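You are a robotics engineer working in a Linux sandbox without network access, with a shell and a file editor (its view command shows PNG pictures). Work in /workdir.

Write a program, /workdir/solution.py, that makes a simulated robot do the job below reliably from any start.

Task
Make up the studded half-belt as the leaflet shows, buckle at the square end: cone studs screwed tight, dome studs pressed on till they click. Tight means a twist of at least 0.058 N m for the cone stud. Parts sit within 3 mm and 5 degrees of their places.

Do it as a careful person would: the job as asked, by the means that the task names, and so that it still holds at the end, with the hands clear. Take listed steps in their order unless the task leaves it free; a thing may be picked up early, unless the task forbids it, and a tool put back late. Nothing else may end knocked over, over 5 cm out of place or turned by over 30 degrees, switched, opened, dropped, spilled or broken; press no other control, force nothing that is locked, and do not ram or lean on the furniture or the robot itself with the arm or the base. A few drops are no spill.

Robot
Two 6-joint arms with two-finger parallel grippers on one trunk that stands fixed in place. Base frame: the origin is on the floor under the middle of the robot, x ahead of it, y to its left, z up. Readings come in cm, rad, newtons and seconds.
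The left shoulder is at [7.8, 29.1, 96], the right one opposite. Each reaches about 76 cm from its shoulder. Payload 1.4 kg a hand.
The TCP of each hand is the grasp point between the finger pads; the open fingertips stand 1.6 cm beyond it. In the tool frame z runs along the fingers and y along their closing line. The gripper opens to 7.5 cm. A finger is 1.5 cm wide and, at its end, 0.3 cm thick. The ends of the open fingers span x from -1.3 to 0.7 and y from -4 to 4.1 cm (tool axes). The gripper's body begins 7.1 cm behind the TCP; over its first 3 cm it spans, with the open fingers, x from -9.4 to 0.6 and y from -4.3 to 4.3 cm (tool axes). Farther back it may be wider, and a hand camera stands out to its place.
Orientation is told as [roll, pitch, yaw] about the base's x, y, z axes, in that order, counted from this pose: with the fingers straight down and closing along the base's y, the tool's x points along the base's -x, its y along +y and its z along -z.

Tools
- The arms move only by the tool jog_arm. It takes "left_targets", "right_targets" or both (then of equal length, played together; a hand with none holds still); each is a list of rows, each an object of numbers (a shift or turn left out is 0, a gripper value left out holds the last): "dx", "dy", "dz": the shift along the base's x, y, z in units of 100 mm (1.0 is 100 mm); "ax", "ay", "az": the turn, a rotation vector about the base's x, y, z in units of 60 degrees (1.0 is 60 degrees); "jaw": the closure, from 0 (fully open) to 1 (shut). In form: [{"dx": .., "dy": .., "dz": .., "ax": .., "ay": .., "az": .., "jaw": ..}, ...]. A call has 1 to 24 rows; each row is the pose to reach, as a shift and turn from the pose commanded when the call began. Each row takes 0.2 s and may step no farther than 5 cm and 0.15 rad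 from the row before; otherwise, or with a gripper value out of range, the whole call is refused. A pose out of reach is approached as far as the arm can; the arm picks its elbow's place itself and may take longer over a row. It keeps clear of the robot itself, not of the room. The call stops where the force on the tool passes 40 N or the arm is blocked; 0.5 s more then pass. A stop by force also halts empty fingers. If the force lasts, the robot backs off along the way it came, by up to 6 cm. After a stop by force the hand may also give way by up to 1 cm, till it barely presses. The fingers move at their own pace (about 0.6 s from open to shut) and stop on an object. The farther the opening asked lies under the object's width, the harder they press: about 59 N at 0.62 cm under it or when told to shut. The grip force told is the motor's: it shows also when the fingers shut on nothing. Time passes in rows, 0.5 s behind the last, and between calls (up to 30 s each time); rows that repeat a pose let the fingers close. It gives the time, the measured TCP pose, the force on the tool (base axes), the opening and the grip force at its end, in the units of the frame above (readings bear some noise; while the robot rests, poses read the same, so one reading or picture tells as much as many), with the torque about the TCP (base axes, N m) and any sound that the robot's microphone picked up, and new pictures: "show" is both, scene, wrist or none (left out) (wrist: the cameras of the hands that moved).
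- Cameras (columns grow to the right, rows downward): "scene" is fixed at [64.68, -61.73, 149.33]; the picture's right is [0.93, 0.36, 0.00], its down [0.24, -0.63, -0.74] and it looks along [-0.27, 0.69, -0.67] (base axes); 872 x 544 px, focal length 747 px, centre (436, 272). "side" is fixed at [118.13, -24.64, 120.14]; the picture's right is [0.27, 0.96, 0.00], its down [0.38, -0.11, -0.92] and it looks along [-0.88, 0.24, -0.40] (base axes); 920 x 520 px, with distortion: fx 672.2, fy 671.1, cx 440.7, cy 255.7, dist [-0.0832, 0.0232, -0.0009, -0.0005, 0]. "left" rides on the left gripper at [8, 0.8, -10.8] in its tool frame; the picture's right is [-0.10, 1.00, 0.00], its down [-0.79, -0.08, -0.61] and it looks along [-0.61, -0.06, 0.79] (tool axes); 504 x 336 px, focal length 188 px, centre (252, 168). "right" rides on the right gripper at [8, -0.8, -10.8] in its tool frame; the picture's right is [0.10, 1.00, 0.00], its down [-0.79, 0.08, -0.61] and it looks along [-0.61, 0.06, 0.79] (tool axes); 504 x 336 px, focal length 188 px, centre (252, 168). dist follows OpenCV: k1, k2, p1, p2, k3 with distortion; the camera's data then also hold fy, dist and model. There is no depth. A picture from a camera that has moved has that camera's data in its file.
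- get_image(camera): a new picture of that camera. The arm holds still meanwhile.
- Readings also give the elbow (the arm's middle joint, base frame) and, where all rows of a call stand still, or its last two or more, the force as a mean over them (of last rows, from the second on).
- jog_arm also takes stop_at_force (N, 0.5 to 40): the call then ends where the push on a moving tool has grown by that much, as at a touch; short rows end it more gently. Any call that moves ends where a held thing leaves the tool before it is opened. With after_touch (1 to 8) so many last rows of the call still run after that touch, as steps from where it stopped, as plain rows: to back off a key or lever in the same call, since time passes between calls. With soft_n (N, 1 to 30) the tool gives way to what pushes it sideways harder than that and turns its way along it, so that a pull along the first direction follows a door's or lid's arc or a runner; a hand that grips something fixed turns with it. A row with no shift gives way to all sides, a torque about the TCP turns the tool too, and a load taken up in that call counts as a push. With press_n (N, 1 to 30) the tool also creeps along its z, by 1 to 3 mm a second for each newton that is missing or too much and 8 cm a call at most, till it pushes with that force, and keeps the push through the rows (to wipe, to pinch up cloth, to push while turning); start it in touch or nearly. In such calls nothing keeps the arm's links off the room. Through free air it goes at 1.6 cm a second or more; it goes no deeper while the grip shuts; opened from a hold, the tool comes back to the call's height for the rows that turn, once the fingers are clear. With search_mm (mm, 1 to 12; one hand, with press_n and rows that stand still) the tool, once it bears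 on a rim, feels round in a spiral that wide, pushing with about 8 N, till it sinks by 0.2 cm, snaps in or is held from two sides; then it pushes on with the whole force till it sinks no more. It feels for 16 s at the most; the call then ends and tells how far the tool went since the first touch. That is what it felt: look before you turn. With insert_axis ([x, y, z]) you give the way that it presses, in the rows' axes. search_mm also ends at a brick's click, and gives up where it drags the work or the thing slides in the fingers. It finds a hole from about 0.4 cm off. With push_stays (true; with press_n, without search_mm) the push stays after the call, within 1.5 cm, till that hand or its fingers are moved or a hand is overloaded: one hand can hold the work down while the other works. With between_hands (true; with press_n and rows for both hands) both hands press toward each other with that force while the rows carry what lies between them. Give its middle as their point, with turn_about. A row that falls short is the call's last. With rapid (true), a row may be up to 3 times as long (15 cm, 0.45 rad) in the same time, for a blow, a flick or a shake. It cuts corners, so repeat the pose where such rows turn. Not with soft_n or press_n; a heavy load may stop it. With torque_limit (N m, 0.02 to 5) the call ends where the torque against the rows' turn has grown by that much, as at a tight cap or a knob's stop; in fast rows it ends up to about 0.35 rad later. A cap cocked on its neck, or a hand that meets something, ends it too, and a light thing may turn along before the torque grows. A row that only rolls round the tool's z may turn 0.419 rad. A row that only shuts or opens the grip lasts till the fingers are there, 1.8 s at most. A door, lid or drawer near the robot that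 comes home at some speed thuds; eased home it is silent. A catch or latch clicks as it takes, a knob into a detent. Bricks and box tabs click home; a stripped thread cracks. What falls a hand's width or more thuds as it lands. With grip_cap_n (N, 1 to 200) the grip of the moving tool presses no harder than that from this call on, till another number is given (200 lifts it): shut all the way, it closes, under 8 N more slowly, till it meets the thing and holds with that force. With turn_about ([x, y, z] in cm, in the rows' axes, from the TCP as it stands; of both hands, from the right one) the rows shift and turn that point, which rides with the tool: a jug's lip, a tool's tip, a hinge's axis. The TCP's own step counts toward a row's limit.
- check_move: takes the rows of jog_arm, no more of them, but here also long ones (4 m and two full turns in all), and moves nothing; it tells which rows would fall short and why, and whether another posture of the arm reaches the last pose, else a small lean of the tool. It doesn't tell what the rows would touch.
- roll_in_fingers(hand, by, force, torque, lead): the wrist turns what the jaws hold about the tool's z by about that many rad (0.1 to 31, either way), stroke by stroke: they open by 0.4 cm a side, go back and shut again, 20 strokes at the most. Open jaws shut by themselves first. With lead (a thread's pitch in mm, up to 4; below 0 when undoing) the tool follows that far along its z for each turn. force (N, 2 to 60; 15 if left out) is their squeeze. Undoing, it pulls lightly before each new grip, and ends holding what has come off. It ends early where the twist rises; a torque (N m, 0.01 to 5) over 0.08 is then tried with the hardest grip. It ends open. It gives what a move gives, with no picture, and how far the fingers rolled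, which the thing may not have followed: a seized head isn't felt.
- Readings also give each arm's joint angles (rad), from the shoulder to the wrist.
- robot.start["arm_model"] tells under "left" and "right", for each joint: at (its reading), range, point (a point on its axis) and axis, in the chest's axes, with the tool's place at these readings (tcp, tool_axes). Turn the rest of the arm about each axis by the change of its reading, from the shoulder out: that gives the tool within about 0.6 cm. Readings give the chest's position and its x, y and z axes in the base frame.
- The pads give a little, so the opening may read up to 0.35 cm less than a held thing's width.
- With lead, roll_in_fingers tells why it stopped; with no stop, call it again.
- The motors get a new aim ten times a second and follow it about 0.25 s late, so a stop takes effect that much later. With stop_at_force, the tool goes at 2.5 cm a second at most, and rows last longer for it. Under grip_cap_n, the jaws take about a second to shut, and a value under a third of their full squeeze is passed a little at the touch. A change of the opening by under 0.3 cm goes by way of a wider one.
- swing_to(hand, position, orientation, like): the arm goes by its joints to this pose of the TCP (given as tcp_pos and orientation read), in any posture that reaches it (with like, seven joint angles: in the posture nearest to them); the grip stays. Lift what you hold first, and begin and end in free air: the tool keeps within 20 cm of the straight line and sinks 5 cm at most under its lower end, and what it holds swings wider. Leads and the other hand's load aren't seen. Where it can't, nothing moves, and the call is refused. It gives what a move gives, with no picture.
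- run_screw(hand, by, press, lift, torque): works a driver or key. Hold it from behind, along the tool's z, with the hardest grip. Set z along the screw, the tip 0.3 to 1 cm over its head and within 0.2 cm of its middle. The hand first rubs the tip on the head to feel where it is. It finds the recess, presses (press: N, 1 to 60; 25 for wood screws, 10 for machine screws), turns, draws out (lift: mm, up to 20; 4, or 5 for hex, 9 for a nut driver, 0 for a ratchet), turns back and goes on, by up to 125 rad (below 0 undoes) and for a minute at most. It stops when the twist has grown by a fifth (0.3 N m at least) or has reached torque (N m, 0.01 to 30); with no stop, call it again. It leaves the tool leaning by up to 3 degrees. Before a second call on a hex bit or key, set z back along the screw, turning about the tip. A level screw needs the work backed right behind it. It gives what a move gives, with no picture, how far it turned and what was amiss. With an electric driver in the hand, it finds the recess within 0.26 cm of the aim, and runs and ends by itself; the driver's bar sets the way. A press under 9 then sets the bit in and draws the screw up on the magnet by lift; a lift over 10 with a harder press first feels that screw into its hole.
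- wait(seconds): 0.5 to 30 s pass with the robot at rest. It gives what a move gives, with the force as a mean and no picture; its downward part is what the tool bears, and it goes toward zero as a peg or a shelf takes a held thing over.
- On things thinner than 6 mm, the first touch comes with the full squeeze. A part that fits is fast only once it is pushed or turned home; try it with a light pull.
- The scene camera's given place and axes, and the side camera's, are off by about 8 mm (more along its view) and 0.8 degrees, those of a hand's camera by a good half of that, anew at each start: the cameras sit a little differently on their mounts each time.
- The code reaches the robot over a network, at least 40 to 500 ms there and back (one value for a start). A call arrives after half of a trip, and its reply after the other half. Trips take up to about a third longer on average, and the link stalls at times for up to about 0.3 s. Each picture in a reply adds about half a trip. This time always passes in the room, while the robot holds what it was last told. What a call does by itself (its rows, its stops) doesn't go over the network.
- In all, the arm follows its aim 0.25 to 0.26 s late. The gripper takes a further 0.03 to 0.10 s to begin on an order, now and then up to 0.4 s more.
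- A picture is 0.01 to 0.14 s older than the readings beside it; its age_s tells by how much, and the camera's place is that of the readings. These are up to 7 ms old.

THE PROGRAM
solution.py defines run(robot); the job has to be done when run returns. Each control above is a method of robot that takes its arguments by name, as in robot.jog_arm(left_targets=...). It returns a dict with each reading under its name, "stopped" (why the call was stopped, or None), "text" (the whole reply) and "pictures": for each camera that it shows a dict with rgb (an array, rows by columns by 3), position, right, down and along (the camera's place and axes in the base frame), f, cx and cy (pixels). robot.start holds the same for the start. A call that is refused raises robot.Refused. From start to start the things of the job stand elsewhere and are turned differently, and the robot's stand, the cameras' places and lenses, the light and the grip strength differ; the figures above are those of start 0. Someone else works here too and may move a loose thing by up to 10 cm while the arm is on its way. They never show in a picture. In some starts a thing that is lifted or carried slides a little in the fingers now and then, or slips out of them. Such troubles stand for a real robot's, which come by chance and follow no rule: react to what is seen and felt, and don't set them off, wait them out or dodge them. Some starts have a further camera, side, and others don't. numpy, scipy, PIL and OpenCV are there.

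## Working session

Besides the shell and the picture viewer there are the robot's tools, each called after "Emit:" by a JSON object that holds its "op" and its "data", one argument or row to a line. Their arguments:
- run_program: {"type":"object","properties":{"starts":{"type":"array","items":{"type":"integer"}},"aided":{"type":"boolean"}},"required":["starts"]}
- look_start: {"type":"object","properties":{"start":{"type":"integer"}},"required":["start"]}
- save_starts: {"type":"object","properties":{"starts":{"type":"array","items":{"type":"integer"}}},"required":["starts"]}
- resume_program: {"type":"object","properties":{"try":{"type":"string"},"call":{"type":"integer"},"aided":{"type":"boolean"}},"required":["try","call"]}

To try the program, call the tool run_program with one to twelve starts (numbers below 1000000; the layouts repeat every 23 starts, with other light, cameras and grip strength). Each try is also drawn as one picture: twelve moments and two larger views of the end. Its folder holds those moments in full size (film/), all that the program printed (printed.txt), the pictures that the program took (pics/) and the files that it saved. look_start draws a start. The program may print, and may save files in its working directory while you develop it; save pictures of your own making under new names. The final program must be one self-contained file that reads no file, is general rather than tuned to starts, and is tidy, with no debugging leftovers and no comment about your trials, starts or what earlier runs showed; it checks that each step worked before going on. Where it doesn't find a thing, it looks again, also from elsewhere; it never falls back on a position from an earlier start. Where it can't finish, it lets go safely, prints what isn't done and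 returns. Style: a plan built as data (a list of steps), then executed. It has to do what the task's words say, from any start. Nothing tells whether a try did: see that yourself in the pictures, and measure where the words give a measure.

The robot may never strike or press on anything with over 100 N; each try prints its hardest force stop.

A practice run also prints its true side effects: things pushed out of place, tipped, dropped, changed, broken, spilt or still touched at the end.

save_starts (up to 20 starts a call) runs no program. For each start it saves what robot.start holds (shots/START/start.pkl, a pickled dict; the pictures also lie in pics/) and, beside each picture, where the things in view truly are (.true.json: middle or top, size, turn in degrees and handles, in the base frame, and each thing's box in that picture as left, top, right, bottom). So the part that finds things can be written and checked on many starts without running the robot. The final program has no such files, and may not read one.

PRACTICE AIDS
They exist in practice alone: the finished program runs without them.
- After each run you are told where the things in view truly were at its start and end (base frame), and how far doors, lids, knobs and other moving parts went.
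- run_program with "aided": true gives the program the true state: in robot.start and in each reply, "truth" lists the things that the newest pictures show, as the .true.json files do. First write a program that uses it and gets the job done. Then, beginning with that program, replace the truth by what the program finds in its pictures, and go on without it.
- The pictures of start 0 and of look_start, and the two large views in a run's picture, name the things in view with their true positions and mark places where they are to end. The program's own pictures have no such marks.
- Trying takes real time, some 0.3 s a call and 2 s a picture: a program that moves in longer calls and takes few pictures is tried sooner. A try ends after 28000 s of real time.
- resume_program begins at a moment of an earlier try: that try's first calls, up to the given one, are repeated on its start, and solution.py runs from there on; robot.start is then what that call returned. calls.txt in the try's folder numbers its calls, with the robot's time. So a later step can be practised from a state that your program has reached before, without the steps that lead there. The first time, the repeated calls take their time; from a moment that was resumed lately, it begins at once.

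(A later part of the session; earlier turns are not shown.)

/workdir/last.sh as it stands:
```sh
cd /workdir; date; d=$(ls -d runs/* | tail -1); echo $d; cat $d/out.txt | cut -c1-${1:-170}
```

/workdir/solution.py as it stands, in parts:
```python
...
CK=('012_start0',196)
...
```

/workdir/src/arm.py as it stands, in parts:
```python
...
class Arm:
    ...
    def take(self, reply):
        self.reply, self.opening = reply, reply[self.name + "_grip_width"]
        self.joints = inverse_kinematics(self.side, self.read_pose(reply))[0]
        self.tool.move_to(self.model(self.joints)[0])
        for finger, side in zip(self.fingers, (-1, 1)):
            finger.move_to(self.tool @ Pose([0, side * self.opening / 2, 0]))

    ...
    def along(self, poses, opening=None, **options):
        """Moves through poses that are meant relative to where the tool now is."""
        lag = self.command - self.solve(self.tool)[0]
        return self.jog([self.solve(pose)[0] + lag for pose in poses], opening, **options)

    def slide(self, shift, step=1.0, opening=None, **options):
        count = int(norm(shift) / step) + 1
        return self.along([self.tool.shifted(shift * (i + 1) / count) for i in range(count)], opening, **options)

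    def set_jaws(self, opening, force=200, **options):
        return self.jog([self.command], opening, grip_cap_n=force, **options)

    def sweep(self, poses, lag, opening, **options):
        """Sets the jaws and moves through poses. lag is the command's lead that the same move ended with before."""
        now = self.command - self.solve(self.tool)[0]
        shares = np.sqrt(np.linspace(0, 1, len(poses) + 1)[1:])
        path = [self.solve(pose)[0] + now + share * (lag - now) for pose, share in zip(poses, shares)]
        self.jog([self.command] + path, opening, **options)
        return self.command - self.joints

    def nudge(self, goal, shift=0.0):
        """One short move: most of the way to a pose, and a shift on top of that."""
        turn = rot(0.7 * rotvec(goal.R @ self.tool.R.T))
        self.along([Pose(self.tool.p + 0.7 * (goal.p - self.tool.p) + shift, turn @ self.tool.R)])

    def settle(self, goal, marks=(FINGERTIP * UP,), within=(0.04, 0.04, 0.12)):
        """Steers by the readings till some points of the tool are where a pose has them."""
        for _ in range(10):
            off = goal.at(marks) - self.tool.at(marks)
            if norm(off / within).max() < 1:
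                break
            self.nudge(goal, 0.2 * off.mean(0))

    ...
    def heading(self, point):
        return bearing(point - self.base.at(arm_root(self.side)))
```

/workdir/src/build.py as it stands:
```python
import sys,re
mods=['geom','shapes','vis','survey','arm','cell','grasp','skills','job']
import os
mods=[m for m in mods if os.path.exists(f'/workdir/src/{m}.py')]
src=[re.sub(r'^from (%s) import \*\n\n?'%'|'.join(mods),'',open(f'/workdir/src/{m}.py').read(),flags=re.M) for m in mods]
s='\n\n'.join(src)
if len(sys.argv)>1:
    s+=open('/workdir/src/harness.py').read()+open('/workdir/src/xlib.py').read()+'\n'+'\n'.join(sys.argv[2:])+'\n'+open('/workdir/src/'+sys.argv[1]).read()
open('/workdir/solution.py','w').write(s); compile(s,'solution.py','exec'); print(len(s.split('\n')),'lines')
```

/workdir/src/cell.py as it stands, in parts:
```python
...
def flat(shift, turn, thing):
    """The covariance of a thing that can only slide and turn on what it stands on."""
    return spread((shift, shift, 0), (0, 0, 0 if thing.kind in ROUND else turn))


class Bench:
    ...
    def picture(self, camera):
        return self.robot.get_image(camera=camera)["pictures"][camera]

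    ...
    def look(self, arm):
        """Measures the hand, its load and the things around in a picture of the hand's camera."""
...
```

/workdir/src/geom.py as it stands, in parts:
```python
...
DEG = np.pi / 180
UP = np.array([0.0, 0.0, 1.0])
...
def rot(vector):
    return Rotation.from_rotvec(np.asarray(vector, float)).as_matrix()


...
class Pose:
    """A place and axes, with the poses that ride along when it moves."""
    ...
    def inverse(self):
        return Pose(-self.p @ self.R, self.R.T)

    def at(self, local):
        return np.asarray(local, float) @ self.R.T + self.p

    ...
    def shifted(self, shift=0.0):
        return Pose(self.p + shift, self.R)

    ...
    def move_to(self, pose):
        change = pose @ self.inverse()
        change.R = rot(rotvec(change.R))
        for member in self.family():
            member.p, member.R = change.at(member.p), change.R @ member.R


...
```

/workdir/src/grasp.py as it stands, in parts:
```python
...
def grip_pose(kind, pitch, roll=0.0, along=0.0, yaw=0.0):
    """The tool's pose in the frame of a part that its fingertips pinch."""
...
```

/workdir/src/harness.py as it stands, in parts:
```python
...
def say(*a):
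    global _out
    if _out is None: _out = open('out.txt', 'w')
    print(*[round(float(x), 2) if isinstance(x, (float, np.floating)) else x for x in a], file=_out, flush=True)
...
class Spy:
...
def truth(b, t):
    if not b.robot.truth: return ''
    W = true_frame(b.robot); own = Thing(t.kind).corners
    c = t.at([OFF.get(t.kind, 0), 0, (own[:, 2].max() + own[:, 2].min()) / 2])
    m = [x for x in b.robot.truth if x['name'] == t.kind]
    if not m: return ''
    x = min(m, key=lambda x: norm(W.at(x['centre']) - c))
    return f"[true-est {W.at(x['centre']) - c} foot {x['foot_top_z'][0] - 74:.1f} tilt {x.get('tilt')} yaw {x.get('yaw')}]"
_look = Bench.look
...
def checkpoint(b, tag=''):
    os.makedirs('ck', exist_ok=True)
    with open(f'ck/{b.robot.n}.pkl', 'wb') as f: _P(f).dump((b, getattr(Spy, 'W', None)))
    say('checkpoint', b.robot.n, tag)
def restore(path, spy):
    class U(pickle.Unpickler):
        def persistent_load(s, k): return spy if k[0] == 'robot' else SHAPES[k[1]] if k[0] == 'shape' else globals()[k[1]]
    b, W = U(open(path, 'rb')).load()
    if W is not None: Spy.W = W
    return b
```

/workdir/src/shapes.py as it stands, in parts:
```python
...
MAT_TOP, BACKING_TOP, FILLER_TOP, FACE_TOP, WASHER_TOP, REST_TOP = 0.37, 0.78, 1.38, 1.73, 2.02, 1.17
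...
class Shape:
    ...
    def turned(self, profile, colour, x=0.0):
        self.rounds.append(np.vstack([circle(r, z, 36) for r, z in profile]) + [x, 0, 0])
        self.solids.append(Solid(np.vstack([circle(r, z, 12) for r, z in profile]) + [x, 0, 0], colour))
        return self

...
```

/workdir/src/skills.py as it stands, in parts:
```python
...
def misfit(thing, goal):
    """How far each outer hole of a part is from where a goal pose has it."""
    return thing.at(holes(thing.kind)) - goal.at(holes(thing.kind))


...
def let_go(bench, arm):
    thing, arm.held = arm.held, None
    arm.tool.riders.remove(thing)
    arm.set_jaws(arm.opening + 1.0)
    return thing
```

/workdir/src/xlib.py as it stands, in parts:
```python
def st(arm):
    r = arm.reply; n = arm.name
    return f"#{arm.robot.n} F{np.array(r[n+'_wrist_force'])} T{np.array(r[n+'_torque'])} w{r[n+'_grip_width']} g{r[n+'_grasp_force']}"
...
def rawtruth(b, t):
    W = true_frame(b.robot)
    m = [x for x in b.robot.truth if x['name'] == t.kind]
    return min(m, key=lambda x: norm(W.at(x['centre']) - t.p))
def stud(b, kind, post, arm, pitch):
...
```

Emit:
{"op": "resume_program", "data": {
  "try": "012_start0",
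  "call": 196,
  "aided": true
}}

```text
start 0: the program ran to its end; ended at 453 s after 43 calls; force stops 0; side effects: belt cone d on the floor; picture: runs/013_start0/film.png
truly, at the start (base frame, cm): buckle tab middle [27.2, 14.7, 75.5], turned -55.0 degrees; ring tab middle [54.1, -11.8, 75.5], turned 133.0 degrees; filler strip middle [65.1, 10.1, 75.5], turned -54.0 degrees; face strap middle [48.0, 25.5, 75.4], turned -46.0 degrees; rosette washer middle [41.2, 5.9, 75.3], turned -41.0 degrees; rosette washer middle [45.5, 2.2, 75.3], turned -41.0 degrees; cone stud middle [34.4, 2.9, 75.0], turned 23.0 degrees; cone stud middle [30.2, 2.1, 75.0], turned -144.0 degrees; cone stud middle [47.4, -5.5, 75.0], turned -79.0 degrees; cone stud middle [39.3, -6.1, 75.0], turned 105.0 degrees; dome stud middle [34.6, 8.2, 74.6], turned 74.0 degrees; dome stud middle [36.3, -2.3, 74.6], turned 8.0 degrees; dome stud middle [40.7, -1.0, 74.6], turned -172.0 degrees; strap rest middle [27.3, 14.5, 74.6], turned -55.0 degrees; washer rest middle [43.3, 4.1, 74.6], turned -41.0 degrees; backing strap middle [49.1, 9.6, 75.6], turned -45.0 degrees
truly, at the end (base frame, cm): buckle tab middle [47.1, 19.7, 75.1], turned -114.0 degrees; ring tab middle [38.4, 0.1, 75.1], turned 66.0 degrees; filler strip middle [42.6, 9.7, 75.1], turned -114.0 degrees; face strap middle [42.6, 9.7, 75.6], turned -114.0 degrees; rosette washer middle [47.1, 20.0, 75.9], turned -80.0 degrees; rosette washer middle [38.0, -0.6, 75.9], turned -91.0 degrees; cone stud middle [45.4, 16.1, 76.8], turned -43.0 degrees; cone stud middle [30.2, 2.1, 75.0], turned -144.0 degrees; cone stud middle [30.3, -2.6, 75.0], turned 16.0 degrees; cone stud middle [57.2, 17.7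, 1.0], turned 136.0 degrees; dome stud middle [34.6, 8.2, 74.6], turned 74.0 degrees; dome stud middle [32.0, -0.2, 74.6], turned 8.0 degrees; dome stud middle [33.0, 1.0, 74.6], turned -142.0 degrees; backing strap middle [42.8, 10.2, 75.6], turned -114.0 degrees; strap rest middle [48.0, 25.5, 74.6], turned -46.0 degrees; washer rest middle [36.1, 5.8, 74.6], turned -123.0 degrees
```

```bash
/workdir/last.sh 220
```

```text
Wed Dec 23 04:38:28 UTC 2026
runs/013_start0
#197 F[ 3.3 -2.9  3.9] T[-0.08 -0.01  0.01] w1.26 g21.1 [-7.03  0.09  1.78] {'name': 'cone stud', 'centre': [44.5, 14.2, 77.2], 'size': [1.4, 1.4, 2.0], 'yaw': -45.0, 'tilt': 0, 'foot_top_z': [76.2, 78.2]}
  look#199 l [ 0.02 -0.3   0.05] 0.5  filler strip:0.3
[-7.09 -0.09  1.98] [-7.09 -0.09  2.2 ]
[np.float64(5.0), np.float64(7.7), np.float64(8.5), np.float64(9.1), np.float64(9.5), np.float64(9.8), np.float64(9.9), np.float64(9.7), np.float64(9.4), np.float64(8.9), np.float64(8.3), np.float64(7.4), np.float64(4.7)
6 [ 0.2  -0.11  0.31] [0.08 0.   0.19] #203 F[ 5.7 -0.9  1.2] T[0.02 0.04 0.03] w1.26 g8.2 [44.4, 14.2, 77.2] [76.2, 78.2] 0 turn 180.0 10.19
  look#203 l [-0.11  0.1  -0.03] 0.3  buckle tab:0.2 ring tab:0.3 filler strip:0.4
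[-7.12 -0.09  2.15]
6 [-0.02 -0.07 -0.02] [-0.15 -0.09 -0.08] #205 F[-6.2  2.2  0.4] T[-0.02 -0.04  0.03] w1.29 g6.4 [44.3, 14.3, 77.3] [76.2, 78.3] 0 turn 181.0 11.31
6 [-0.05 -0.06  0.04] [-0.11  0.07  0.06] #207 F[-5.4  2.  -0.2] T[ 0.06 -0.02  0.01] w1.26 g7.1 [44.4, 14.4, 77.2] [76.2, 78.2] 0 turn 180.0 13.73
6 [ 0.04  0.06 -0.04] [-0.07 -0.01 -0.01] #209 F[-0.3  0.   0.2] T[0.01 0.03 0.06] w1.29 g6.6 [44.3, 14.2, 77.2] [76.2, 78.2] 0 turn 180.0 12.97
6 [ 0.08 -0.05  0.04] [ 0.04 -0.15 -0.05] #211 F[-0.5 -0.3  0.2] T[ 0.03  0.05 -0.02] w1.29 g5.8 [44.4, 14.2, 77.1] [76.1, 78.1] 0 turn 180.0 9.23
  look#211 l [-0.06  0.09  0.  ] 0.2  buckle tab:0.2 ring tab:0.3 filler strip:0.3
[-7.15 -0.14  2.04]
6 [-0.07 -0.03 -0.03] [-0.06  0.17 -0.04] #213 F[-6.6  1.6 -0.3] T[ 0.   -0.03  0.1 ] w1.29 g6.1 [44.5, 14.3, 77.1] [76.0, 78.1] 0 turn 180.0 10.14
6 [ 0.04 -0.06  0.05] [0.03 0.09 0.08] #215 F[ 3.2 -1.3  2.7] T[-0.01 -0.04  0.01] w1.26 g6.6 [44.4, 14.1, 76.9] [75.9, 78.0] 0 turn 180.0 11.06
6 [ 0.03  0.05 -0.14] [-0.03 -0.05 -0.09] #217 F[-4.9  1.6 -0.2] T[-0.01  0.    0.05] w1.29 g6.6 [44.4, 14.3, 77.0] [76.0, 78.0] 0 turn 180.0 11.11
6 [-0.01 -0.05  0.1 ] [-0.06  0.05  0.02] #219 F[-5.9  2.9 -0.4] T[0.01 0.   0.04] w1.29 g5.2 [44.4, 14.2, 76.9] [75.9, 77.9] 0 turn 180.0 10.98
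  look#219 l [-0.02 -0.03  0.01] 0.2  buckle tab:0.2 ring tab:0.2 filler strip:0.3
[-7.23 -0.12  1.87]
6 [ 0.05 -0.1  -0.01] [-0.05  0.06  0.03] #221 F[-6.1  1.7 -0.1] T[ 0.02 -0.01  0.05] w1.26 g7.2 [44.4, 14.2, 76.9] [75.9, 77.9] 0 turn 180.0 11.17
6 [-0.07 -0.01 -0.01] [0.06 0.06 0.  ] #223 F[ 3.9 -0.9 -1.7] T[0.03 0.02 0.07] w1.29 g5.7 [44.5, 14.3, 76.8] [75.8, 77.9] 0 turn 180.0 10.45
6 [0.01 0.04 0.02] [-0.05 -0.03  0.04] #225 F[-5.1  0.6  1.3] T[ 0.02 -0.02  0.05] w1.29 g4.3 [44.4, 14.3, 76.8] [75.7, 77.8] 0 turn 89.0 9.53
checkpoint 225 
8 [ 0.03 -0.1   0.  ] [-0.05  0.04  0.06] #227 F[-3.5 -0.6 -0.4] T[ 0.04 -0.05  0.03] w1.33 g5.4 [44.4, 14.3, 76.8] [75.7, 77.8] 0 turn 14.0 7.16
  look#227 l [ 0.02 -0.11 -0.01] 0.2  buckle tab:0.1 filler strip:0.1
[-7.22 -0.05  1.76]
checkpoint 227 
11 [ 0.06 -0.08  0.08] [ 0.    0.04 -0.05] #229 F[-7.6  1.6  0.2] T[-0.01 -0.02  0.06] w1.33 g11.3 [44.5, 14.3, 76.8] [75.7, 77.8] 0 turn 4.0 7.72
checkpoint 229 
15 [-0.03 -0.03 -0.09] [0.33 0.3  0.07] #231 F[ 0.1 -0.2 -1.4] T[0.07 0.   0.07] w1.29 g14.5 [44.8, 14.0, 76.9] [75.9, 78.0] 2 turn 63.0 8.88
checkpoint 231 
   #233 heard: thud, thud | stopped in row 13 (left hand): the held thing left the tool; the commanded pose is now the measured one
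20 [0.01 0.01 0.04] [-0.1   0.3  -0.06] #233 F[ 2.7 -1.6 -0.1] T[ 0.    0.03 -0.05] w0.0 g24.0 [44.1, 13.0, 76.9] [75.8, 77.9] 1 turn 14.0 11.63
checkpoint 233 
28 [ 0.14 -0.65 -0.22] [-0.09 -0.07  0.11] #235 F[-2.6  0.5  1.1] T[-0.01  0.    0.04] w0.0 g25.2 [45.4, 15.0, 76.8] [75.7, 77.8] 0 turn -1.0 11.88
  look#235 l [0.03 0.02 0.02] 0.1  backing strap:0.0 buckle tab:0.0 ring tab:0.0 tab rest:0.1 filler strip:0.0 face strap:0.0 rosette washer:0.0 rosette washer:0.0 washer rest:0.0 cone stud:0.0 cone stud:0.2
[-7.22 -0.05  1.76]
checkpoint 235 
40 [-0.17  0.48 -0.  ] [ 0.09  0.13 -0.04] #237 F[-5.5  1.6  0.5] T[0.01 0.01 0.04] w0.0 g11.4 [45.6, 15.8, 76.8] [75.7, 77.8] 0 turn -3.0 7.13
checkpoint 237 
200 [-0.01 -0.02  0.  ] [-0.1   0.06  0.  ] #239 F[-4.6  2.2  1.9] T[ 0.03 -0.04  0.01] w0.0 g44.9 [45.4, 16.1, 76.8] [75.7, 77.8] 0 turn -3.0 5.02
checkpoint 239 
```

```bash
cd /workdir/src; cat > x2.py <<'EOF'
def run(robot):
    b = restore(f'/workdir/runs/{CK[0]}/ck/{CK[1]}.pkl', Spy(robot, 221))
    try:
        arm = b.arms[0]; t = b.strap.riders[-1]; arm.take(robot.start)
        c = b.strap.at([-7, 0, FACE_TOP + 0.25])
        grip = grip_pose('cone stud', 14 * DEG)
        P = lambda *r: [Pose(c, rot((arm.heading(c) + a * DEG) * UP)) @ grip for a in range(*r)]
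        poses = P(90, -91, -15)
        lb = lf = arm.command - arm.joints; b.picture('left'); y0 = rawtruth(b, t)['yaw']
        for force, lim, fast in [(6, .02, 1), (6, .04, 1), (6, .04, 1), (6, .02, 0), (6, .04, 0), (6, .06, 0), (8, .04, 0), (8, .06, 0), (8, .08, 0), (10, .06, 0), (10, .08, 0), (10, .1, 0), (12, .06, 0), (12, .08, 0), (12, .1, 0), (20, .06, 0), (20, .09, 0), (20, .12, 0)]:
            new = poses if fast else P(12, -13, -2)
            now = ((arm.tool @ grip.inverse()).yaw - arm.heading(c)) / DEG
            lb = arm.sweep(P(int(now), 90 if fast else 12, 15) + new[:1], lb, 2.4, rapid=True)
            if not fast: arm.set_jaws(0, force)
            arm.sweep(new[1:], lf, 0, grip_cap_n=force, rapid=bool(fast), show='wrist', torque_limit=lim)
            r = rawtruth(b, t); turn = (y0 - r['yaw'] + 90) % 360 - 90; y0 = r['yaw']
            say(force, lim, fast, st(arm), r['foot_top_z'], 'hand at', ((arm.tool @ grip.inverse()).yaw - arm.heading(c)) / DEG, 'turn', turn, 'belt', [x['yaw'] for x in b.robot.truth if x['name'] in ('face strap', 'backing strap')])
    except Exception: say(traceback.format_exc())
EOF
python build.py x2.py "CK=('013_start0',225)"
```

```text
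1200 lines
```

Emit:
{"op": "resume_program", "data": {
  "try": "013_start0",
  "call": 221,
  "aided": true
}}

```text
start 0: the program ran to its end; ended at 534 s after 52 calls; force stops 0; side effects: belt cone a is still touched; picture: runs/014_start0/film.png
truly, at the start (base frame, cm): buckle tab middle [27.2, 14.7, 75.5], turned -55.0 degrees; ring tab middle [54.1, -11.8, 75.5], turned 133.0 degrees; filler strip middle [65.1, 10.1, 75.5], turned -54.0 degrees; face strap middle [48.0, 25.5, 75.4], turned -46.0 degrees; rosette washer middle [41.2, 5.9, 75.3], turned -41.0 degrees; rosette washer middle [45.5, 2.2, 75.3], turned -41.0 degrees; cone stud middle [34.4, 2.9, 75.0], turned 23.0 degrees; cone stud middle [30.2, 2.1, 75.0], turned -144.0 degrees; cone stud middle [47.4, -5.5, 75.0], turned -79.0 degrees; cone stud middle [39.3, -6.1, 75.0], turned 105.0 degrees; dome stud middle [34.6, 8.2, 74.6], turned 74.0 degrees; dome stud middle [36.3, -2.3, 74.6], turned 8.0 degrees; dome stud middle [40.7, -1.0, 74.6], turned -172.0 degrees; strap rest middle [27.3, 14.5, 74.6], turned -55.0 degrees; washer rest middle [43.3, 4.1, 74.6], turned -41.0 degrees; backing strap middle [49.1, 9.6, 75.6], turned -45.0 degrees
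truly, at the end (base frame, cm): buckle tab middle [41.7, 17.2, 75.1], turned -46.0 degrees; ring tab middle [56.7, 1.8, 75.1], turned 135.0 degrees; filler strip middle [49.4, 9.3, 75.1], turned -46.0 degrees; face strap middle [49.4, 9.3, 75.6], turned -45.0 degrees; rosette washer middle [41.5, 17.3, 75.9], turned -11.0 degrees; rosette washer middle [57.2, 1.3, 75.9], turned -22.0 degrees; cone stud middle [44.4, 14.3, 76.8], turned 34.0 degrees; cone stud middle [30.2, 2.1, 75.0], turned -144.0 degrees; cone stud middle [47.4, -5.5, 75.0], turned -79.0 degrees; cone stud middle [39.3, -6.1, 75.0], turned 105.0 degrees; dome stud middle [34.6, 8.2, 74.6], turned 74.0 degrees; dome stud middle [36.3, -2.3, 74.6], turned 8.0 degrees; dome stud middle [40.7, -1.0, 74.6], turned -172.0 degrees; backing strap middle [49.0, 9.7, 75.6], turned -46.0 degrees; washer rest middle [43.3, 4.1, 74.6], turned -41.0 degrees; strap rest middle [48.0, 25.5, 74.6], turned -46.0 degrees
```

```bash
/workdir/last.sh 220
```

```text
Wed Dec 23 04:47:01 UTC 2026
runs/014_start0
6 0.02 1 #224 F[-1.8  0.2  0. ] T[-0.02  0.    0.09] w1.26 g6.9 [75.8, 77.9] hand at -89.98 turn 180.0 belt [-45.0, -45.0]
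   #226 stopped in row 8 (left hand): the torque grew by the amount asked; the commanded pose is now the measured one
6 0.04 1 #226 F[-0.1  0.2 -0.1] T[ 0.01 -0.02 -0.04] w1.33 g7.1 [75.7, 77.8] hand at -3.9 turn 83.0 belt [-45.0, -45.0]
   #228 stopped in row 3 (left hand): the torque grew by the amount asked; the commanded pose is now the measured one
6 0.04 1 #228 F[ 1.5 -0.8 -0.4] T[-0.1  -0.02 -0.04] w1.29 g4.3 [75.7, 77.8] hand at 83.28 turn 8.0 belt [-44.0, -45.0]
   #231 stopped in row 9 (left hand): the torque grew by the amount asked; the commanded pose is now the measured one
6 0.02 0 #231 F[-1.1  0.8  0.3] T[0.02 0.07 0.01] w1.29 g3.7 [75.7, 77.8] hand at -1.3 turn 0.0 belt [-45.0, -45.0]
6 0.04 0 #234 F[-4.1  0.4  1.5] T[ 0.02 -0.07  0.1 ] w1.33 g7.6 [75.7, 77.8] hand at -11.4 turn 0.0 belt [-44.0, -45.0]
6 0.06 0 #237 F[ 1.4 -0.6  3.5] T[0.06 0.01 0.12] w1.29 g8.4 [75.7, 77.8] hand at -11.26 turn 1.0 belt [-45.0, -45.0]
   #240 stopped in row 10 (left hand): the torque grew by the amount asked; the commanded pose is now the measured one
8 0.04 0 #240 F[1.3 0.6 1.3] T[ 0.01 -0.05  0.01] w1.26 g9.3 [75.7, 77.8] hand at -3.48 turn 1.0 belt [-45.0, -45.0]
8 0.06 0 #243 F[ 0.9 -0.9  3.1] T[0.05 0.02 0.09] w1.33 g6.5 [75.7, 77.8] hand at -11.28 turn 0.0 belt [-45.0, -45.0]
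8 0.08 0 #246 F[ 0.7 -0.1  3.2] T[-0.01 -0.08  0.12] w1.29 g10.7 [75.7, 77.8] hand at -11.28 turn 1.0 belt [-45.0, -45.0]
   #249 stopped in row 11 (left hand): the torque grew by the amount asked; the commanded pose is now the measured one
10 0.06 0 #249 F[ 3.7 -1.9  1.1] T[0.06 0.02 0.02] w1.26 g11.4 [75.7, 77.8] hand at -5.5 turn 0.0 belt [-45.0, -45.0]
10 0.08 0 #252 F[-4.5  1.2  1.6] T[ 0.02 -0.07  0.05] w1.29 g8.0 [75.7, 77.8] hand at -11.62 turn 1.0 belt [-45.0, -45.0]
10 0.1 0 #255 F[ 2.4 -1.4  4.1] T[ 0.01 -0.02  0.09] w1.29 g10.4 [75.7, 77.8] hand at -11.52 turn 0.0 belt [-45.0, -45.0]
   #258 stopped in row 12 (left hand): the torque grew by the amount asked; the commanded pose is now the measured one
12 0.06 0 #258 F[0.2 0.1 1.3] T[ 0.    0.   -0.03] w1.26 g10.7 [75.7, 77.8] hand at -7.45 turn 1.0 belt [-45.0, -45.0]
12 0.08 0 #261 F[ 3.6 -1.8  4.1] T[0.04 0.01 0.11] w1.29 g11.0 [75.7, 77.8] hand at -11.51 turn 0.0 belt [-45.0, -45.0]
12 0.1 0 #264 F[-4.6  1.2  0.8] T[ 0.   -0.1   0.11] w1.26 g10.7 [75.7, 77.8] hand at -11.58 turn 2.0 belt [-45.0, -45.0]
   #267 stopped in row 13 (left hand): the torque grew by the amount asked; the commanded pose is now the measured one
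20 0.06 0 #267 F[0.  0.7 2.1] T[ 0.02  0.03 -0.02] w1.26 g17.1 [75.7, 77.8] hand at -9.48 turn 1.0 belt [-45.0, -45.0]
20 0.09 0 #270 F[-4.   2.   4.8] T[-0.01 -0.07  0.09] w1.26 g17.1 [75.7, 77.8] hand at -11.15 turn 0.0 belt [-45.0, -45.0]
20 0.12 0 #273 F[ 2.  -0.9  5.3] T[ 0.   -0.04  0.14] w1.26 g16.4 [75.7, 77.8] hand at -11.27 turn 1.0 belt [-45.0, -46.0]
```

```bash
cd /workdir/src; cat > x2.py <<'EOF'
def run(robot):
    b = restore(f'/workdir/runs/{CK[0]}/ck/{CK[1]}.pkl', Spy(robot, 221))
    try:
        arm = b.arms[0]; t = b.strap.riders[-1]; arm.take(robot.start)
        grip = grip_pose('cone stud', 14 * DEG)
        P = lambda *r: [Pose(c, rot((arm.heading(c) + a * DEG) * UP)) @ grip for a in range(*r)]
        lb = lf = arm.command - arm.joints; b.picture('left'); y0 = rawtruth(b, t)['yaw']
        for force, lim, pace, half in [(7, .04, 15, 90), (7, .04, 15, 90), (7, .04, 6, 18), (7, .06, 6, 18), (9, .06, 6, 18), (9, .08, 6, 18), (12, .07, 6, 18), (12, .09, 6, 18), (12, .11, 6, 18), (12, .07, 4, 18), (15, .07, 6, 18), (15, .09, 6, 18), (20, .07, 6, 18), (20, .1, 6, 18), (20, .07, 4, 18), (40, .07, 4, 18)]:
            c = b.strap.at([-7, 0, FACE_TOP + 0.25])
            new = P(half, -half - 1, -pace)
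            now = ((arm.tool @ grip.inverse()).yaw - arm.heading(c)) / DEG
            lb = arm.sweep(P(int(now), half, 15) + new[:1], lb, 2.4, rapid=True)
            if pace < 10: arm.settle(new[0], within=0.08); arm.set_jaws(0, force)
            arm.along(new, 0, grip_cap_n=force, rapid=pace > 10, show='wrist', torque_limit=lim)
            r = rawtruth(b, t); turn = (y0 - r['yaw'] + 90) % 360 - 90; y0 = r['yaw']
            b.strap.cov = b.strap.cov + flat(0.4, 3, b.strap); _look(b, arm)
            say(force, lim, pace, st(arm), 'z', (arm.tool @ grip.inverse()).p[2] - c[2], 'went', half - ((arm.tool @ grip.inverse()).yaw - arm.heading(c)) / DEG, 'turn', turn, 'belt', b.strap.yaw / DEG)
    except Exception: say(traceback.format_exc())
EOF
python build.py x2.py "CK=('013_start0',225)"
```

```text
1200 lines
```

Emit:
{"op": "resume_program", "data": {
  "try": "013_start0",
  "call": 221,
  "aided": true
}}

```text
start 0: the program ran to its end; ended at 525 s after 81 calls; force stops 0; side effects: belt cone a is still touched; picture: runs/015_start0/film.png
truly, at the start (base frame, cm): buckle tab middle [27.2, 14.7, 75.5], turned -55.0 degrees; ring tab middle [54.1, -11.8, 75.5], turned 133.0 degrees; filler strip middle [65.1, 10.1, 75.5], turned -54.0 degrees; face strap middle [48.0, 25.5, 75.4], turned -46.0 degrees; rosette washer middle [41.2, 5.9, 75.3], turned -41.0 degrees; rosette washer middle [45.5, 2.2, 75.3], turned -41.0 degrees; cone stud middle [34.4, 2.9, 75.0], turned 23.0 degrees; cone stud middle [30.2, 2.1, 75.0], turned -144.0 degrees; cone stud middle [47.4, -5.5, 75.0], turned -79.0 degrees; cone stud middle [39.3, -6.1, 75.0], turned 105.0 degrees; dome stud middle [34.6, 8.2, 74.6], turned 74.0 degrees; dome stud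 middle [36.3, -2.3, 74.6], turned 8.0 degrees; dome stud middle [40.7, -1.0, 74.6], turned -172.0 degrees; strap rest middle [27.3, 14.5, 74.6], turned -55.0 degrees; washer rest middle [43.3, 4.1, 74.6], turned -41.0 degrees; backing strap middle [49.1, 9.6, 75.6], turned -45.0 degrees
truly, at the end (base frame, cm): buckle tab middle [46.9, 19.3, 75.2], turned -98.0 degrees; ring tab middle [43.9, -1.9, 75.1], turned 82.0 degrees; filler strip middle [45.3, 8.4, 75.2], turned -98.0 degrees; face strap middle [45.3, 8.4, 75.6], turned -98.0 degrees; rosette washer middle [46.8, 19.5, 76.0], turned -64.0 degrees; rosette washer middle [43.8, -2.6, 75.9], turned -75.0 degrees; cone stud middle [46.2, 15.4, 76.9], turned -29.0 degrees; cone stud middle [30.2, 2.1, 75.0], turned -144.0 degrees; cone stud middle [40.4, -5.3, 75.0], turned -89.0 degrees; cone stud middle [39.3, -6.1, 75.0], turned 105.0 degrees; dome stud middle [34.6, 8.2, 74.6], turned 74.0 degrees; dome stud middle [36.3, -2.3, 74.6], turned 8.0 degrees; dome stud middle [39.5, -1.1, 74.6], turned -171.0 degrees; backing strap middle [45.4, 9.0, 75.7], turned -98.0 degrees; strap rest middle [48.0, 25.5, 74.6], turned -46.0 degrees; washer rest middle [40.0, 3.4, 74.6], turned -77.0 degrees
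```

```bash
/workdir/last.sh 220 | sed 's/(left hand).*//'
```

```text
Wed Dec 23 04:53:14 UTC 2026
runs/015_start0
7 0.04 15 #224 F[ 1.8 -1.4  0. ] T[0.01 0.01 0.09] w1.33 g7.6 z -0.05 went 179.44 turn 163.0 belt -0.19
7 0.04 15 #226 F[-5.1  2.2 -0.1] T[ 0.02 -0.05  0.01] w1.29 g4.6 z 0.01 went 179.63 turn 111.0 belt -1.02
7 0.04 6 #229 F[-1.7  0.8  0.6] T[-0.02 -0.06  0.12] w1.33 g6.8 z 0.0 went 35.06 turn 3.0 belt -1.23
7 0.06 6 #232 F[-1.1  1.  -1. ] T[ 0.01 -0.07  0.06] w1.33 g5.3 z 0.03 went 35.2 turn 0.0 belt -1.5
9 0.06 6 #238 F[ 0.6 -0.5  0.9] T[ 0.01 -0.06  0.06] w1.29 g10.3 z -0.08 went 35.1 turn 1.0 belt -1.5
9 0.08 6 #243 F[-4.4  1.7 -0.1] T[ 0.01 -0.02  0.07] w1.29 g10.7 z 0.15 went 35.19 turn 0.0 belt -1.85
   #249 stopped in row 7 
12 0.07 6 #249 F[ 0.1 -0.5 -0.5] T[ 0.04  0.02 -0.03] w1.26 g10.7 z -0.09 went 32.52 turn 6.0 belt -1.67
12 0.09 6 #253 F[ 2.2 -1.5 -0.1] T[ 0.05 -0.01  0.06] w1.26 g10.2 z -0.02 went 35.11 turn 1.0 belt -2.44
12 0.11 6 #256 F[-4.2  1.4 -0.1] T[0.04 0.01 0.09] w1.26 g8.9 z -0.01 went 34.99 turn 1.0 belt -3.22
   #261 stopped in row 4 
12 0.07 4 #261 F[-0.5 -0.6  0.2] T[-0.01  0.02 -0.02] w1.29 g16.3 z -0.18 went 6.51 turn 1.0 belt -4.4
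15 0.07 6 #268 F[0.8 0.  0.7] T[-0.04 -0.01  0.05] w1.26 g14.0 z 0.03 went 35.24 turn 1.0 belt -4.53
15 0.09 6 #272 F[ 2.3 -1.2  0.4] T[0.03 0.02 0.06] w1.26 g13.9 z 0.05 went 35.38 turn 1.0 belt -5.08
20 0.07 6 #284 F[-2.2  1.  -0.9] T[ 0.08 -0.08  0.12] w1.29 g18.6 z 0.03 went 35.18 turn 31.0 belt -5.08
20 0.1 6 #289 F[-5.   1.2  0.4] T[ 0.04 -0.1   0.1 ] w1.26 g18.3 z 0.16 went 34.75 turn 7.0 belt -5.08
20 0.07 4 #296 F[-3.6  1.2 -0.3] T[ 0.06 -0.07  0.12] w1.26 g17.8 z 0.05 went 35.18 turn 1.0 belt -5.08
   #302 stopped in row 5 
40 0.07 4 #302 F[ 1.3 -1.4 -0.1] T[ 0.04  0.07 -0.01] w1.22 g30.6 z 0.08 went 11.12 turn 15.0 belt -5.08
```

```bash
cd /workdir/src; cat > x2.py <<'EOF'
def run(robot):
    b = restore(f'/workdir/runs/{CK[0]}/ck/{CK[1]}.pkl', Spy(robot, 221))
    try:
        arm = b.arms[0]; t = b.strap.riders[-1]; arm.take(robot.start)
        grip = grip_pose('cone stud', 14 * DEG)
        P = lambda *r: [Pose(c, rot((arm.heading(c) + a * DEG) * UP)) @ grip for a in range(*r)]
        lb = lf = arm.command - arm.joints; b.picture('left'); y0 = rawtruth(b, t)['yaw']
        def rep(*a):
            r = rawtruth(b, t); belt = [x['yaw'] for x in b.robot.truth if x['name'] in ('face strap', 'backing strap')][-1]
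            say(*a, st(arm), 'z', (arm.tool @ grip.inverse()).p[2] - c[2], 'hand', ((arm.tool @ grip.inverse()).yaw - arm.heading(c)) / DEG, 'lag6', 1000 * (arm.command - arm.joints)[5], 'angle', (y0 - r['yaw'] + belt + 45) % 360, 'belt', belt)
        def start(half):
            now = ((arm.tool @ grip.inverse()).yaw - arm.heading(c)) / DEG
            arm.sweep(P(int(now), half, 15) + P(half, half + 1), lb, 2.4, rapid=True)
        c = b.strap.at([-7, 0, FACE_TOP + 0.25])
        for half in (90, 35):
            start(half); arm.set_jaws(0, 7)
            arm.along(P(half, -half - 1, -10), 0, rapid=True, show='wrist'); rep('run')
        start(40); arm.settle(P(40, 41)[0], within=0.08); arm.set_jaws(0, 200)
        arm.slide(-0.5 * UP, 0.2, show='wrist'); rep('pressed')
        for k in range(26):
            a = 4 if k < 16 else 8
            arm.along([arm.tool.turned(-i * a / 2 * DEG * UP, c) for i in (1, 2)], show='wrist'); rep(k)
            if abs([x['yaw'] for x in b.robot.truth if x['name'] in ('face strap', 'backing strap')][-1] + 45) > 6: arm.slide(-0.3 * UP, 0.2)
    except Exception: say(traceback.format_exc())
EOF
python build.py x2.py "CK=('013_start0',225)"
```

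```text
1206 lines
```

Emit:
{"op": "resume_program", "data": {
  "try": "013_start0",
  "call": 221,
  "aided": true
}}

```text
start 0: the program ran to its end; ended at 438 s after 37 calls; force stops 0; side effects: belt cone a is still touched; picture: runs/016_start0/film.png
truly, at the start (base frame, cm): buckle tab middle [27.2, 14.7, 75.5], turned -55.0 degrees; ring tab middle [54.1, -11.8, 75.5], turned 133.0 degrees; filler strip middle [65.1, 10.1, 75.5], turned -54.0 degrees; face strap middle [48.0, 25.5, 75.4], turned -46.0 degrees; rosette washer middle [41.2, 5.9, 75.3], turned -41.0 degrees; rosette washer middle [45.5, 2.2, 75.3], turned -41.0 degrees; cone stud middle [34.4, 2.9, 75.0], turned 23.0 degrees; cone stud middle [30.2, 2.1, 75.0], turned -144.0 degrees; cone stud middle [47.4, -5.5, 75.0], turned -79.0 degrees; cone stud middle [39.3, -6.1, 75.0], turned 105.0 degrees; dome stud middle [34.6, 8.2, 74.6], turned 74.0 degrees; dome stud middle [36.3, -2.3, 74.6], turned 8.0 degrees; dome stud middle [40.7, -1.0, 74.6], turned -172.0 degrees; strap rest middle [27.3, 14.5, 74.6], turned -55.0 degrees; washer rest middle [43.3, 4.1, 74.6], turned -41.0 degrees; backing strap middle [49.1, 9.6, 75.6], turned -45.0 degrees
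truly, at the end (base frame, cm): buckle tab middle [41.8, 17.2, 75.1], turned -46.0 degrees; ring tab middle [56.6, 1.7, 75.1], turned 134.0 degrees; filler strip middle [49.4, 9.2, 75.1], turned -46.0 degrees; face strap middle [49.4, 9.2, 75.6], turned -46.0 degrees; rosette washer middle [41.6, 17.3, 75.9], turned -12.0 degrees; rosette washer middle [57.2, 1.2, 75.9], turned -23.0 degrees; cone stud middle [44.5, 14.3, 76.8], turned -30.0 degrees; cone stud middle [30.2, 2.1, 75.0], turned -144.0 degrees; cone stud middle [47.4, -5.5, 75.0], turned -79.0 degrees; cone stud middle [39.3, -6.1, 75.0], turned 105.0 degrees; dome stud middle [34.6, 8.2, 74.6], turned 74.0 degrees; dome stud middle [36.3, -2.3, 74.6], turned 8.0 degrees; dome stud middle [40.7, -1.0, 74.6], turned -172.0 degrees; backing strap middle [49.0, 9.6, 75.6], turned -46.0 degrees; washer rest middle [43.3, 4.1, 74.6], turned -41.0 degrees; strap rest middle [48.0, 25.5, 74.6], turned -46.0 degrees
```

```bash
/workdir/last.sh 220 | sed 's/(left hand).*//'
```

```text
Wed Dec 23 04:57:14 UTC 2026
runs/016_start0
run #225 F[-5.5  2.2 -0.8] T[ 0.01 -0.07  0.03] w1.29 g6.1 z -0.01 hand -89.73 lag6 -2.86 angle 180.0 belt -45.0
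run #228 F[ 2.5 -1.9  0.8] T[0.07 0.06 0.08] w1.33 g7.2 z 0.03 hand -34.28 lag6 -11.26 angle 251.0 belt -45.0
pressed #232 F[ 0.2 -1.   9.8] T[ 0.09  0.06 -0.01] w1.26 g58.8 z -0.15 hand 39.88 lag6 0.3 angle 251.0 belt -45.0
0 #233 F[-3.4  0.3  7.6] T[-0.07 -0.15  0.07] w1.26 g58.9 z -0.15 hand 36.76 lag6 -13.28 angle 254.0 belt -45.0
1 #234 F[ 1.2 -0.6 10.7] T[-0.08 -0.09  0.07] w1.26 g59.2 z -0.17 hand 32.73 lag6 -12.67 angle 258.0 belt -45.0
2 #235 F[-4.8  1.7 10.5] T[-0.13 -0.24  0.09] w1.26 g59.6 z -0.21 hand 28.5 lag6 -8.48 angle 262.0 belt -45.0
3 #236 F[-5.6  1.1  8.8] T[-0.1  -0.21  0.07] w1.26 g59.2 z -0.22 hand 24.6 lag6 -9.25 angle 266.0 belt -45.0
4 #237 F[ 0.8 -0.5  9.4] T[ 0.   -0.09  0.08] w1.26 g58.8 z -0.22 hand 20.77 lag6 -12.34 angle 270.0 belt -45.0
5 #238 F[-5.6  1.8  8.1] T[-0.1  -0.31  0.1 ] w1.26 g59.2 z -0.25 hand 16.81 lag6 -12.12 angle 273.0 belt -45.0
6 #239 F[ 2.9 -1.8  9.8] T[0.15 0.13 0.1 ] w1.26 g58.5 z -0.22 hand 12.86 lag6 -16.04 angle 277.0 belt -45.0
7 #240 F[-1.  -1.   8.6] T[ 0.04 -0.14  0.07] w1.26 g58.5 z -0.23 hand 8.83 lag6 -12.12 angle 281.0 belt -45.0
8 #241 F[-4.2  0.5  8.9] T[-0.08 -0.15  0.09] w1.26 g58.7 z -0.26 hand 5.21 lag6 -18.98 angle 285.0 belt -45.0
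9 #242 F[-4.6  2.3 10.8] T[-0.09 -0.16  0.14] w1.26 g59.1 z -0.27 hand 1.33 lag6 -21.98 angle 288.0 belt -45.0
10 #243 F[-5.2  2.1  7.9] T[-0.02 -0.14  0.18] w1.26 g59.3 z -0.26 hand -2.62 lag6 -23.06 angle 292.0 belt -45.0
11 #244 F[-1.7  1.   9.5] T[-0.04 -0.09  0.09] w1.26 g58.5 z -0.25 hand -6.47 lag6 -25.94 angle 295.0 belt -45.0
12 #245 F[ 2.2 -1.9  7.6] T[0.14 0.11 0.22] w1.26 g59.0 z -0.22 hand -10.53 lag6 -22.57 angle 299.0 belt -45.0
13 #246 F[ 2.5 -0.6 10.3] T[0.1  0.08 0.17] w1.26 g58.7 z -0.23 hand -14.12 lag6 -30.68 angle 302.0 belt -45.0
14 #247 F[ 1.  -0.7  9.2] T[ 0.02 -0.04  0.21] w1.26 g59.8 z -0.24 hand -18.11 lag6 -30.82 angle 305.0 belt -45.0
15 #248 F[ 1.3 -0.8 10. ] T[-0.05 -0.09  0.21] w1.26 g58.9 z -0.24 hand -22.1 lag6 -31.22 angle 307.0 belt -45.0
16 #249 F[ 1.5 -1.1  9.6] T[-0.05 -0.06  0.16] w1.22 g59.4 z -0.21 hand -30.53 lag6 -24.54 angle 307.0 belt -45.0
17 #250 F[-1.6  0.6  8.1] T[-0.01 -0.1   0.33] w1.18 g58.8 z -0.21 hand -37.92 lag6 -35.38 angle 308.0 belt -45.0
18 #251 F[ 0.9 -0.5  9.1] T[-0.05 -0.04  0.35] w1.18 g58.8 z -0.2 hand -45.27 lag6 -46.48 angle 314.0 belt -45.0
19 #252 F[ 2.7 -1.6  9.2] T[0.09 0.11 0.46] w1.18 g58.4 z -0.19 hand -53.29 lag6 -47.01 angle 322.0 belt -45.0
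20 #253 F[ 3.3 -1.7  6.9] T[0.08 0.07 0.49] w1.22 g58.8 z -0.18 hand -61.13 lag6 -49.37 angle 327.0 belt -46.0
21 #254 F[ 0.1 -0.1  7.6] T[0.08 0.07 0.37] w1.22 g58.8 z -0.19 hand -68.98 lag6 -50.53 angle 334.0 belt -46.0
22 #255 F[ 3.4 -0.7  7.8] T[-0.07  0.14  0.54] w1.22 g58.9 z -0.17 hand -76.34 lag6 -60.99 angle 340.0 belt -46.0
23 #256 F[-2.2 -0.4  6.6] T[0.04 0.   0.57] w1.26 g58.9 z -0.2 hand -84.53 lag6 -57.53 angle 342.0 belt -46.0
24 #257 F[-3.4  0.6  8.1] T[ 0.08 -0.02  0.34] w1.26 g58.8 z -0.21 hand -93.28 lag6 -43.62 angle 342.0 belt -46.0
25 #258 F[ 3.6 -1.9  8.5] T[0.06 0.19 0.24] w1.26 g59.4 z -0.2 hand -101.98 lag6 -30.47 angle 343.0 belt -46.0
```

```bash
cd /workdir/src
cat > x2.py <<'EOF'
def run(robot):
    b = restore(f'/workdir/runs/{CK[0]}/ck/{CK[1]}.pkl', Spy(robot, 221))
    try:
        arm = b.arms[0]; arm.take(robot.start); b.strap.riders[-1].cov *= 0
        arm.set_jaws(2.6); arm.slide(3 * UP)
        for post, pitch in ((3, 14), (4, 34)):
            t, seat = stud(b, 'dome stud', post, arm, pitch)
            goal = b.strap @ seat @ t.inverse() @ arm.tool
            for k in range(14):
                h = arm.tool.p[2] - goal.p[2]
                arm.nudge(goal.shifted(h * UP), -0.2 * UP); say(*misfit(t, b.strap @ seat), st(arm))
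                if k == 3: arm.set_jaws(0, 200)
                if arm.reply['left_wrist_force'][2] > 28 or 'click' in arm.reply['text']: break
            say(list(arm.reply))
            b.look(arm); say(*misfit(t, b.strap @ seat), rawtruth(b, t)); checkpoint(b, 'on post')
            let_go(b, arm); t.move_to(b.strap @ seat); b.strap.riders.append(t); t.cov = np.zeros((6, 6)); b.strap.cov = b.strap.cov + flat(0.2, 1, b.strap)
            arm.slide(3.5 * UP, show='wrist'); b.look(arm); say('placed', t.match, truth(b, t))
    except Exception: say(traceback.format_exc())
EOF
python build.py x2.py "CK=('013_start0',225)"
```

```text
1200 lines
```

Emit:
{"op": "resume_program", "data": {
  "try": "013_start0",
  "call": 221,
  "aided": true
}}

```text
start 0: the program ran to its end; ended at 467 s after 74 calls; force stops 0; side effects: none; picture: runs/017_start0/film.png
truly, at the start (base frame, cm): buckle tab middle [27.2, 14.7, 75.5], turned -55.0 degrees; ring tab middle [54.1, -11.8, 75.5], turned 133.0 degrees; filler strip middle [65.1, 10.1, 75.5], turned -54.0 degrees; face strap middle [48.0, 25.5, 75.4], turned -46.0 degrees; rosette washer middle [41.2, 5.9, 75.3], turned -41.0 degrees; rosette washer middle [45.5, 2.2, 75.3], turned -41.0 degrees; cone stud middle [34.4, 2.9, 75.0], turned 23.0 degrees; cone stud middle [30.2, 2.1, 75.0], turned -144.0 degrees; cone stud middle [47.4, -5.5, 75.0], turned -79.0 degrees; cone stud middle [39.3, -6.1, 75.0], turned 105.0 degrees; dome stud middle [34.6, 8.2, 74.6], turned 74.0 degrees; dome stud middle [36.3, -2.3, 74.6], turned 8.0 degrees; dome stud middle [40.7, -1.0, 74.6], turned -172.0 degrees; strap rest middle [27.3, 14.5, 74.6], turned -55.0 degrees; washer rest middle [43.3,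 4.1, 74.6], turned -41.0 degrees; backing strap middle [49.1, 9.6, 75.6], turned -45.0 degrees
truly, at the end (base frame, cm): buckle tab middle [42.0, 16.8, 75.1], turned -45.0 degrees; ring tab middle [57.2, 1.6, 75.1], turned 135.0 degrees; filler strip middle [49.8, 9.0, 75.1], turned -45.0 degrees; face strap middle [49.8, 9.0, 75.6], turned -45.0 degrees; rosette washer middle [41.8, 17.0, 75.9], turned -10.0 degrees; rosette washer middle [57.7, 1.1, 75.9], turned -22.0 degrees; cone stud middle [30.2, 2.1, 75.0], turned -144.0 degrees; cone stud middle [47.4, -5.5, 75.0], turned -79.0 degrees; cone stud middle [39.3, -6.1, 75.0], turned 105.0 degrees; dome stud middle [52.1, 6.7, 76.4], turned 87.0 degrees; dome stud middle [36.3, -2.3, 74.6], turned 8.0 degrees; dome stud middle [49.7, 9.1, 76.4], turned -156.0 degrees; backing strap middle [49.4, 9.4, 75.6], turned -45.0 degrees; washer rest middle [43.3, 4.1, 74.6], turned -41.0 degrees; strap rest middle [65.1, 10.1, 74.6], turned -54.0 degrees; strap rest middle [48.0, 25.5, 74.6], turned -46.0 degrees
```

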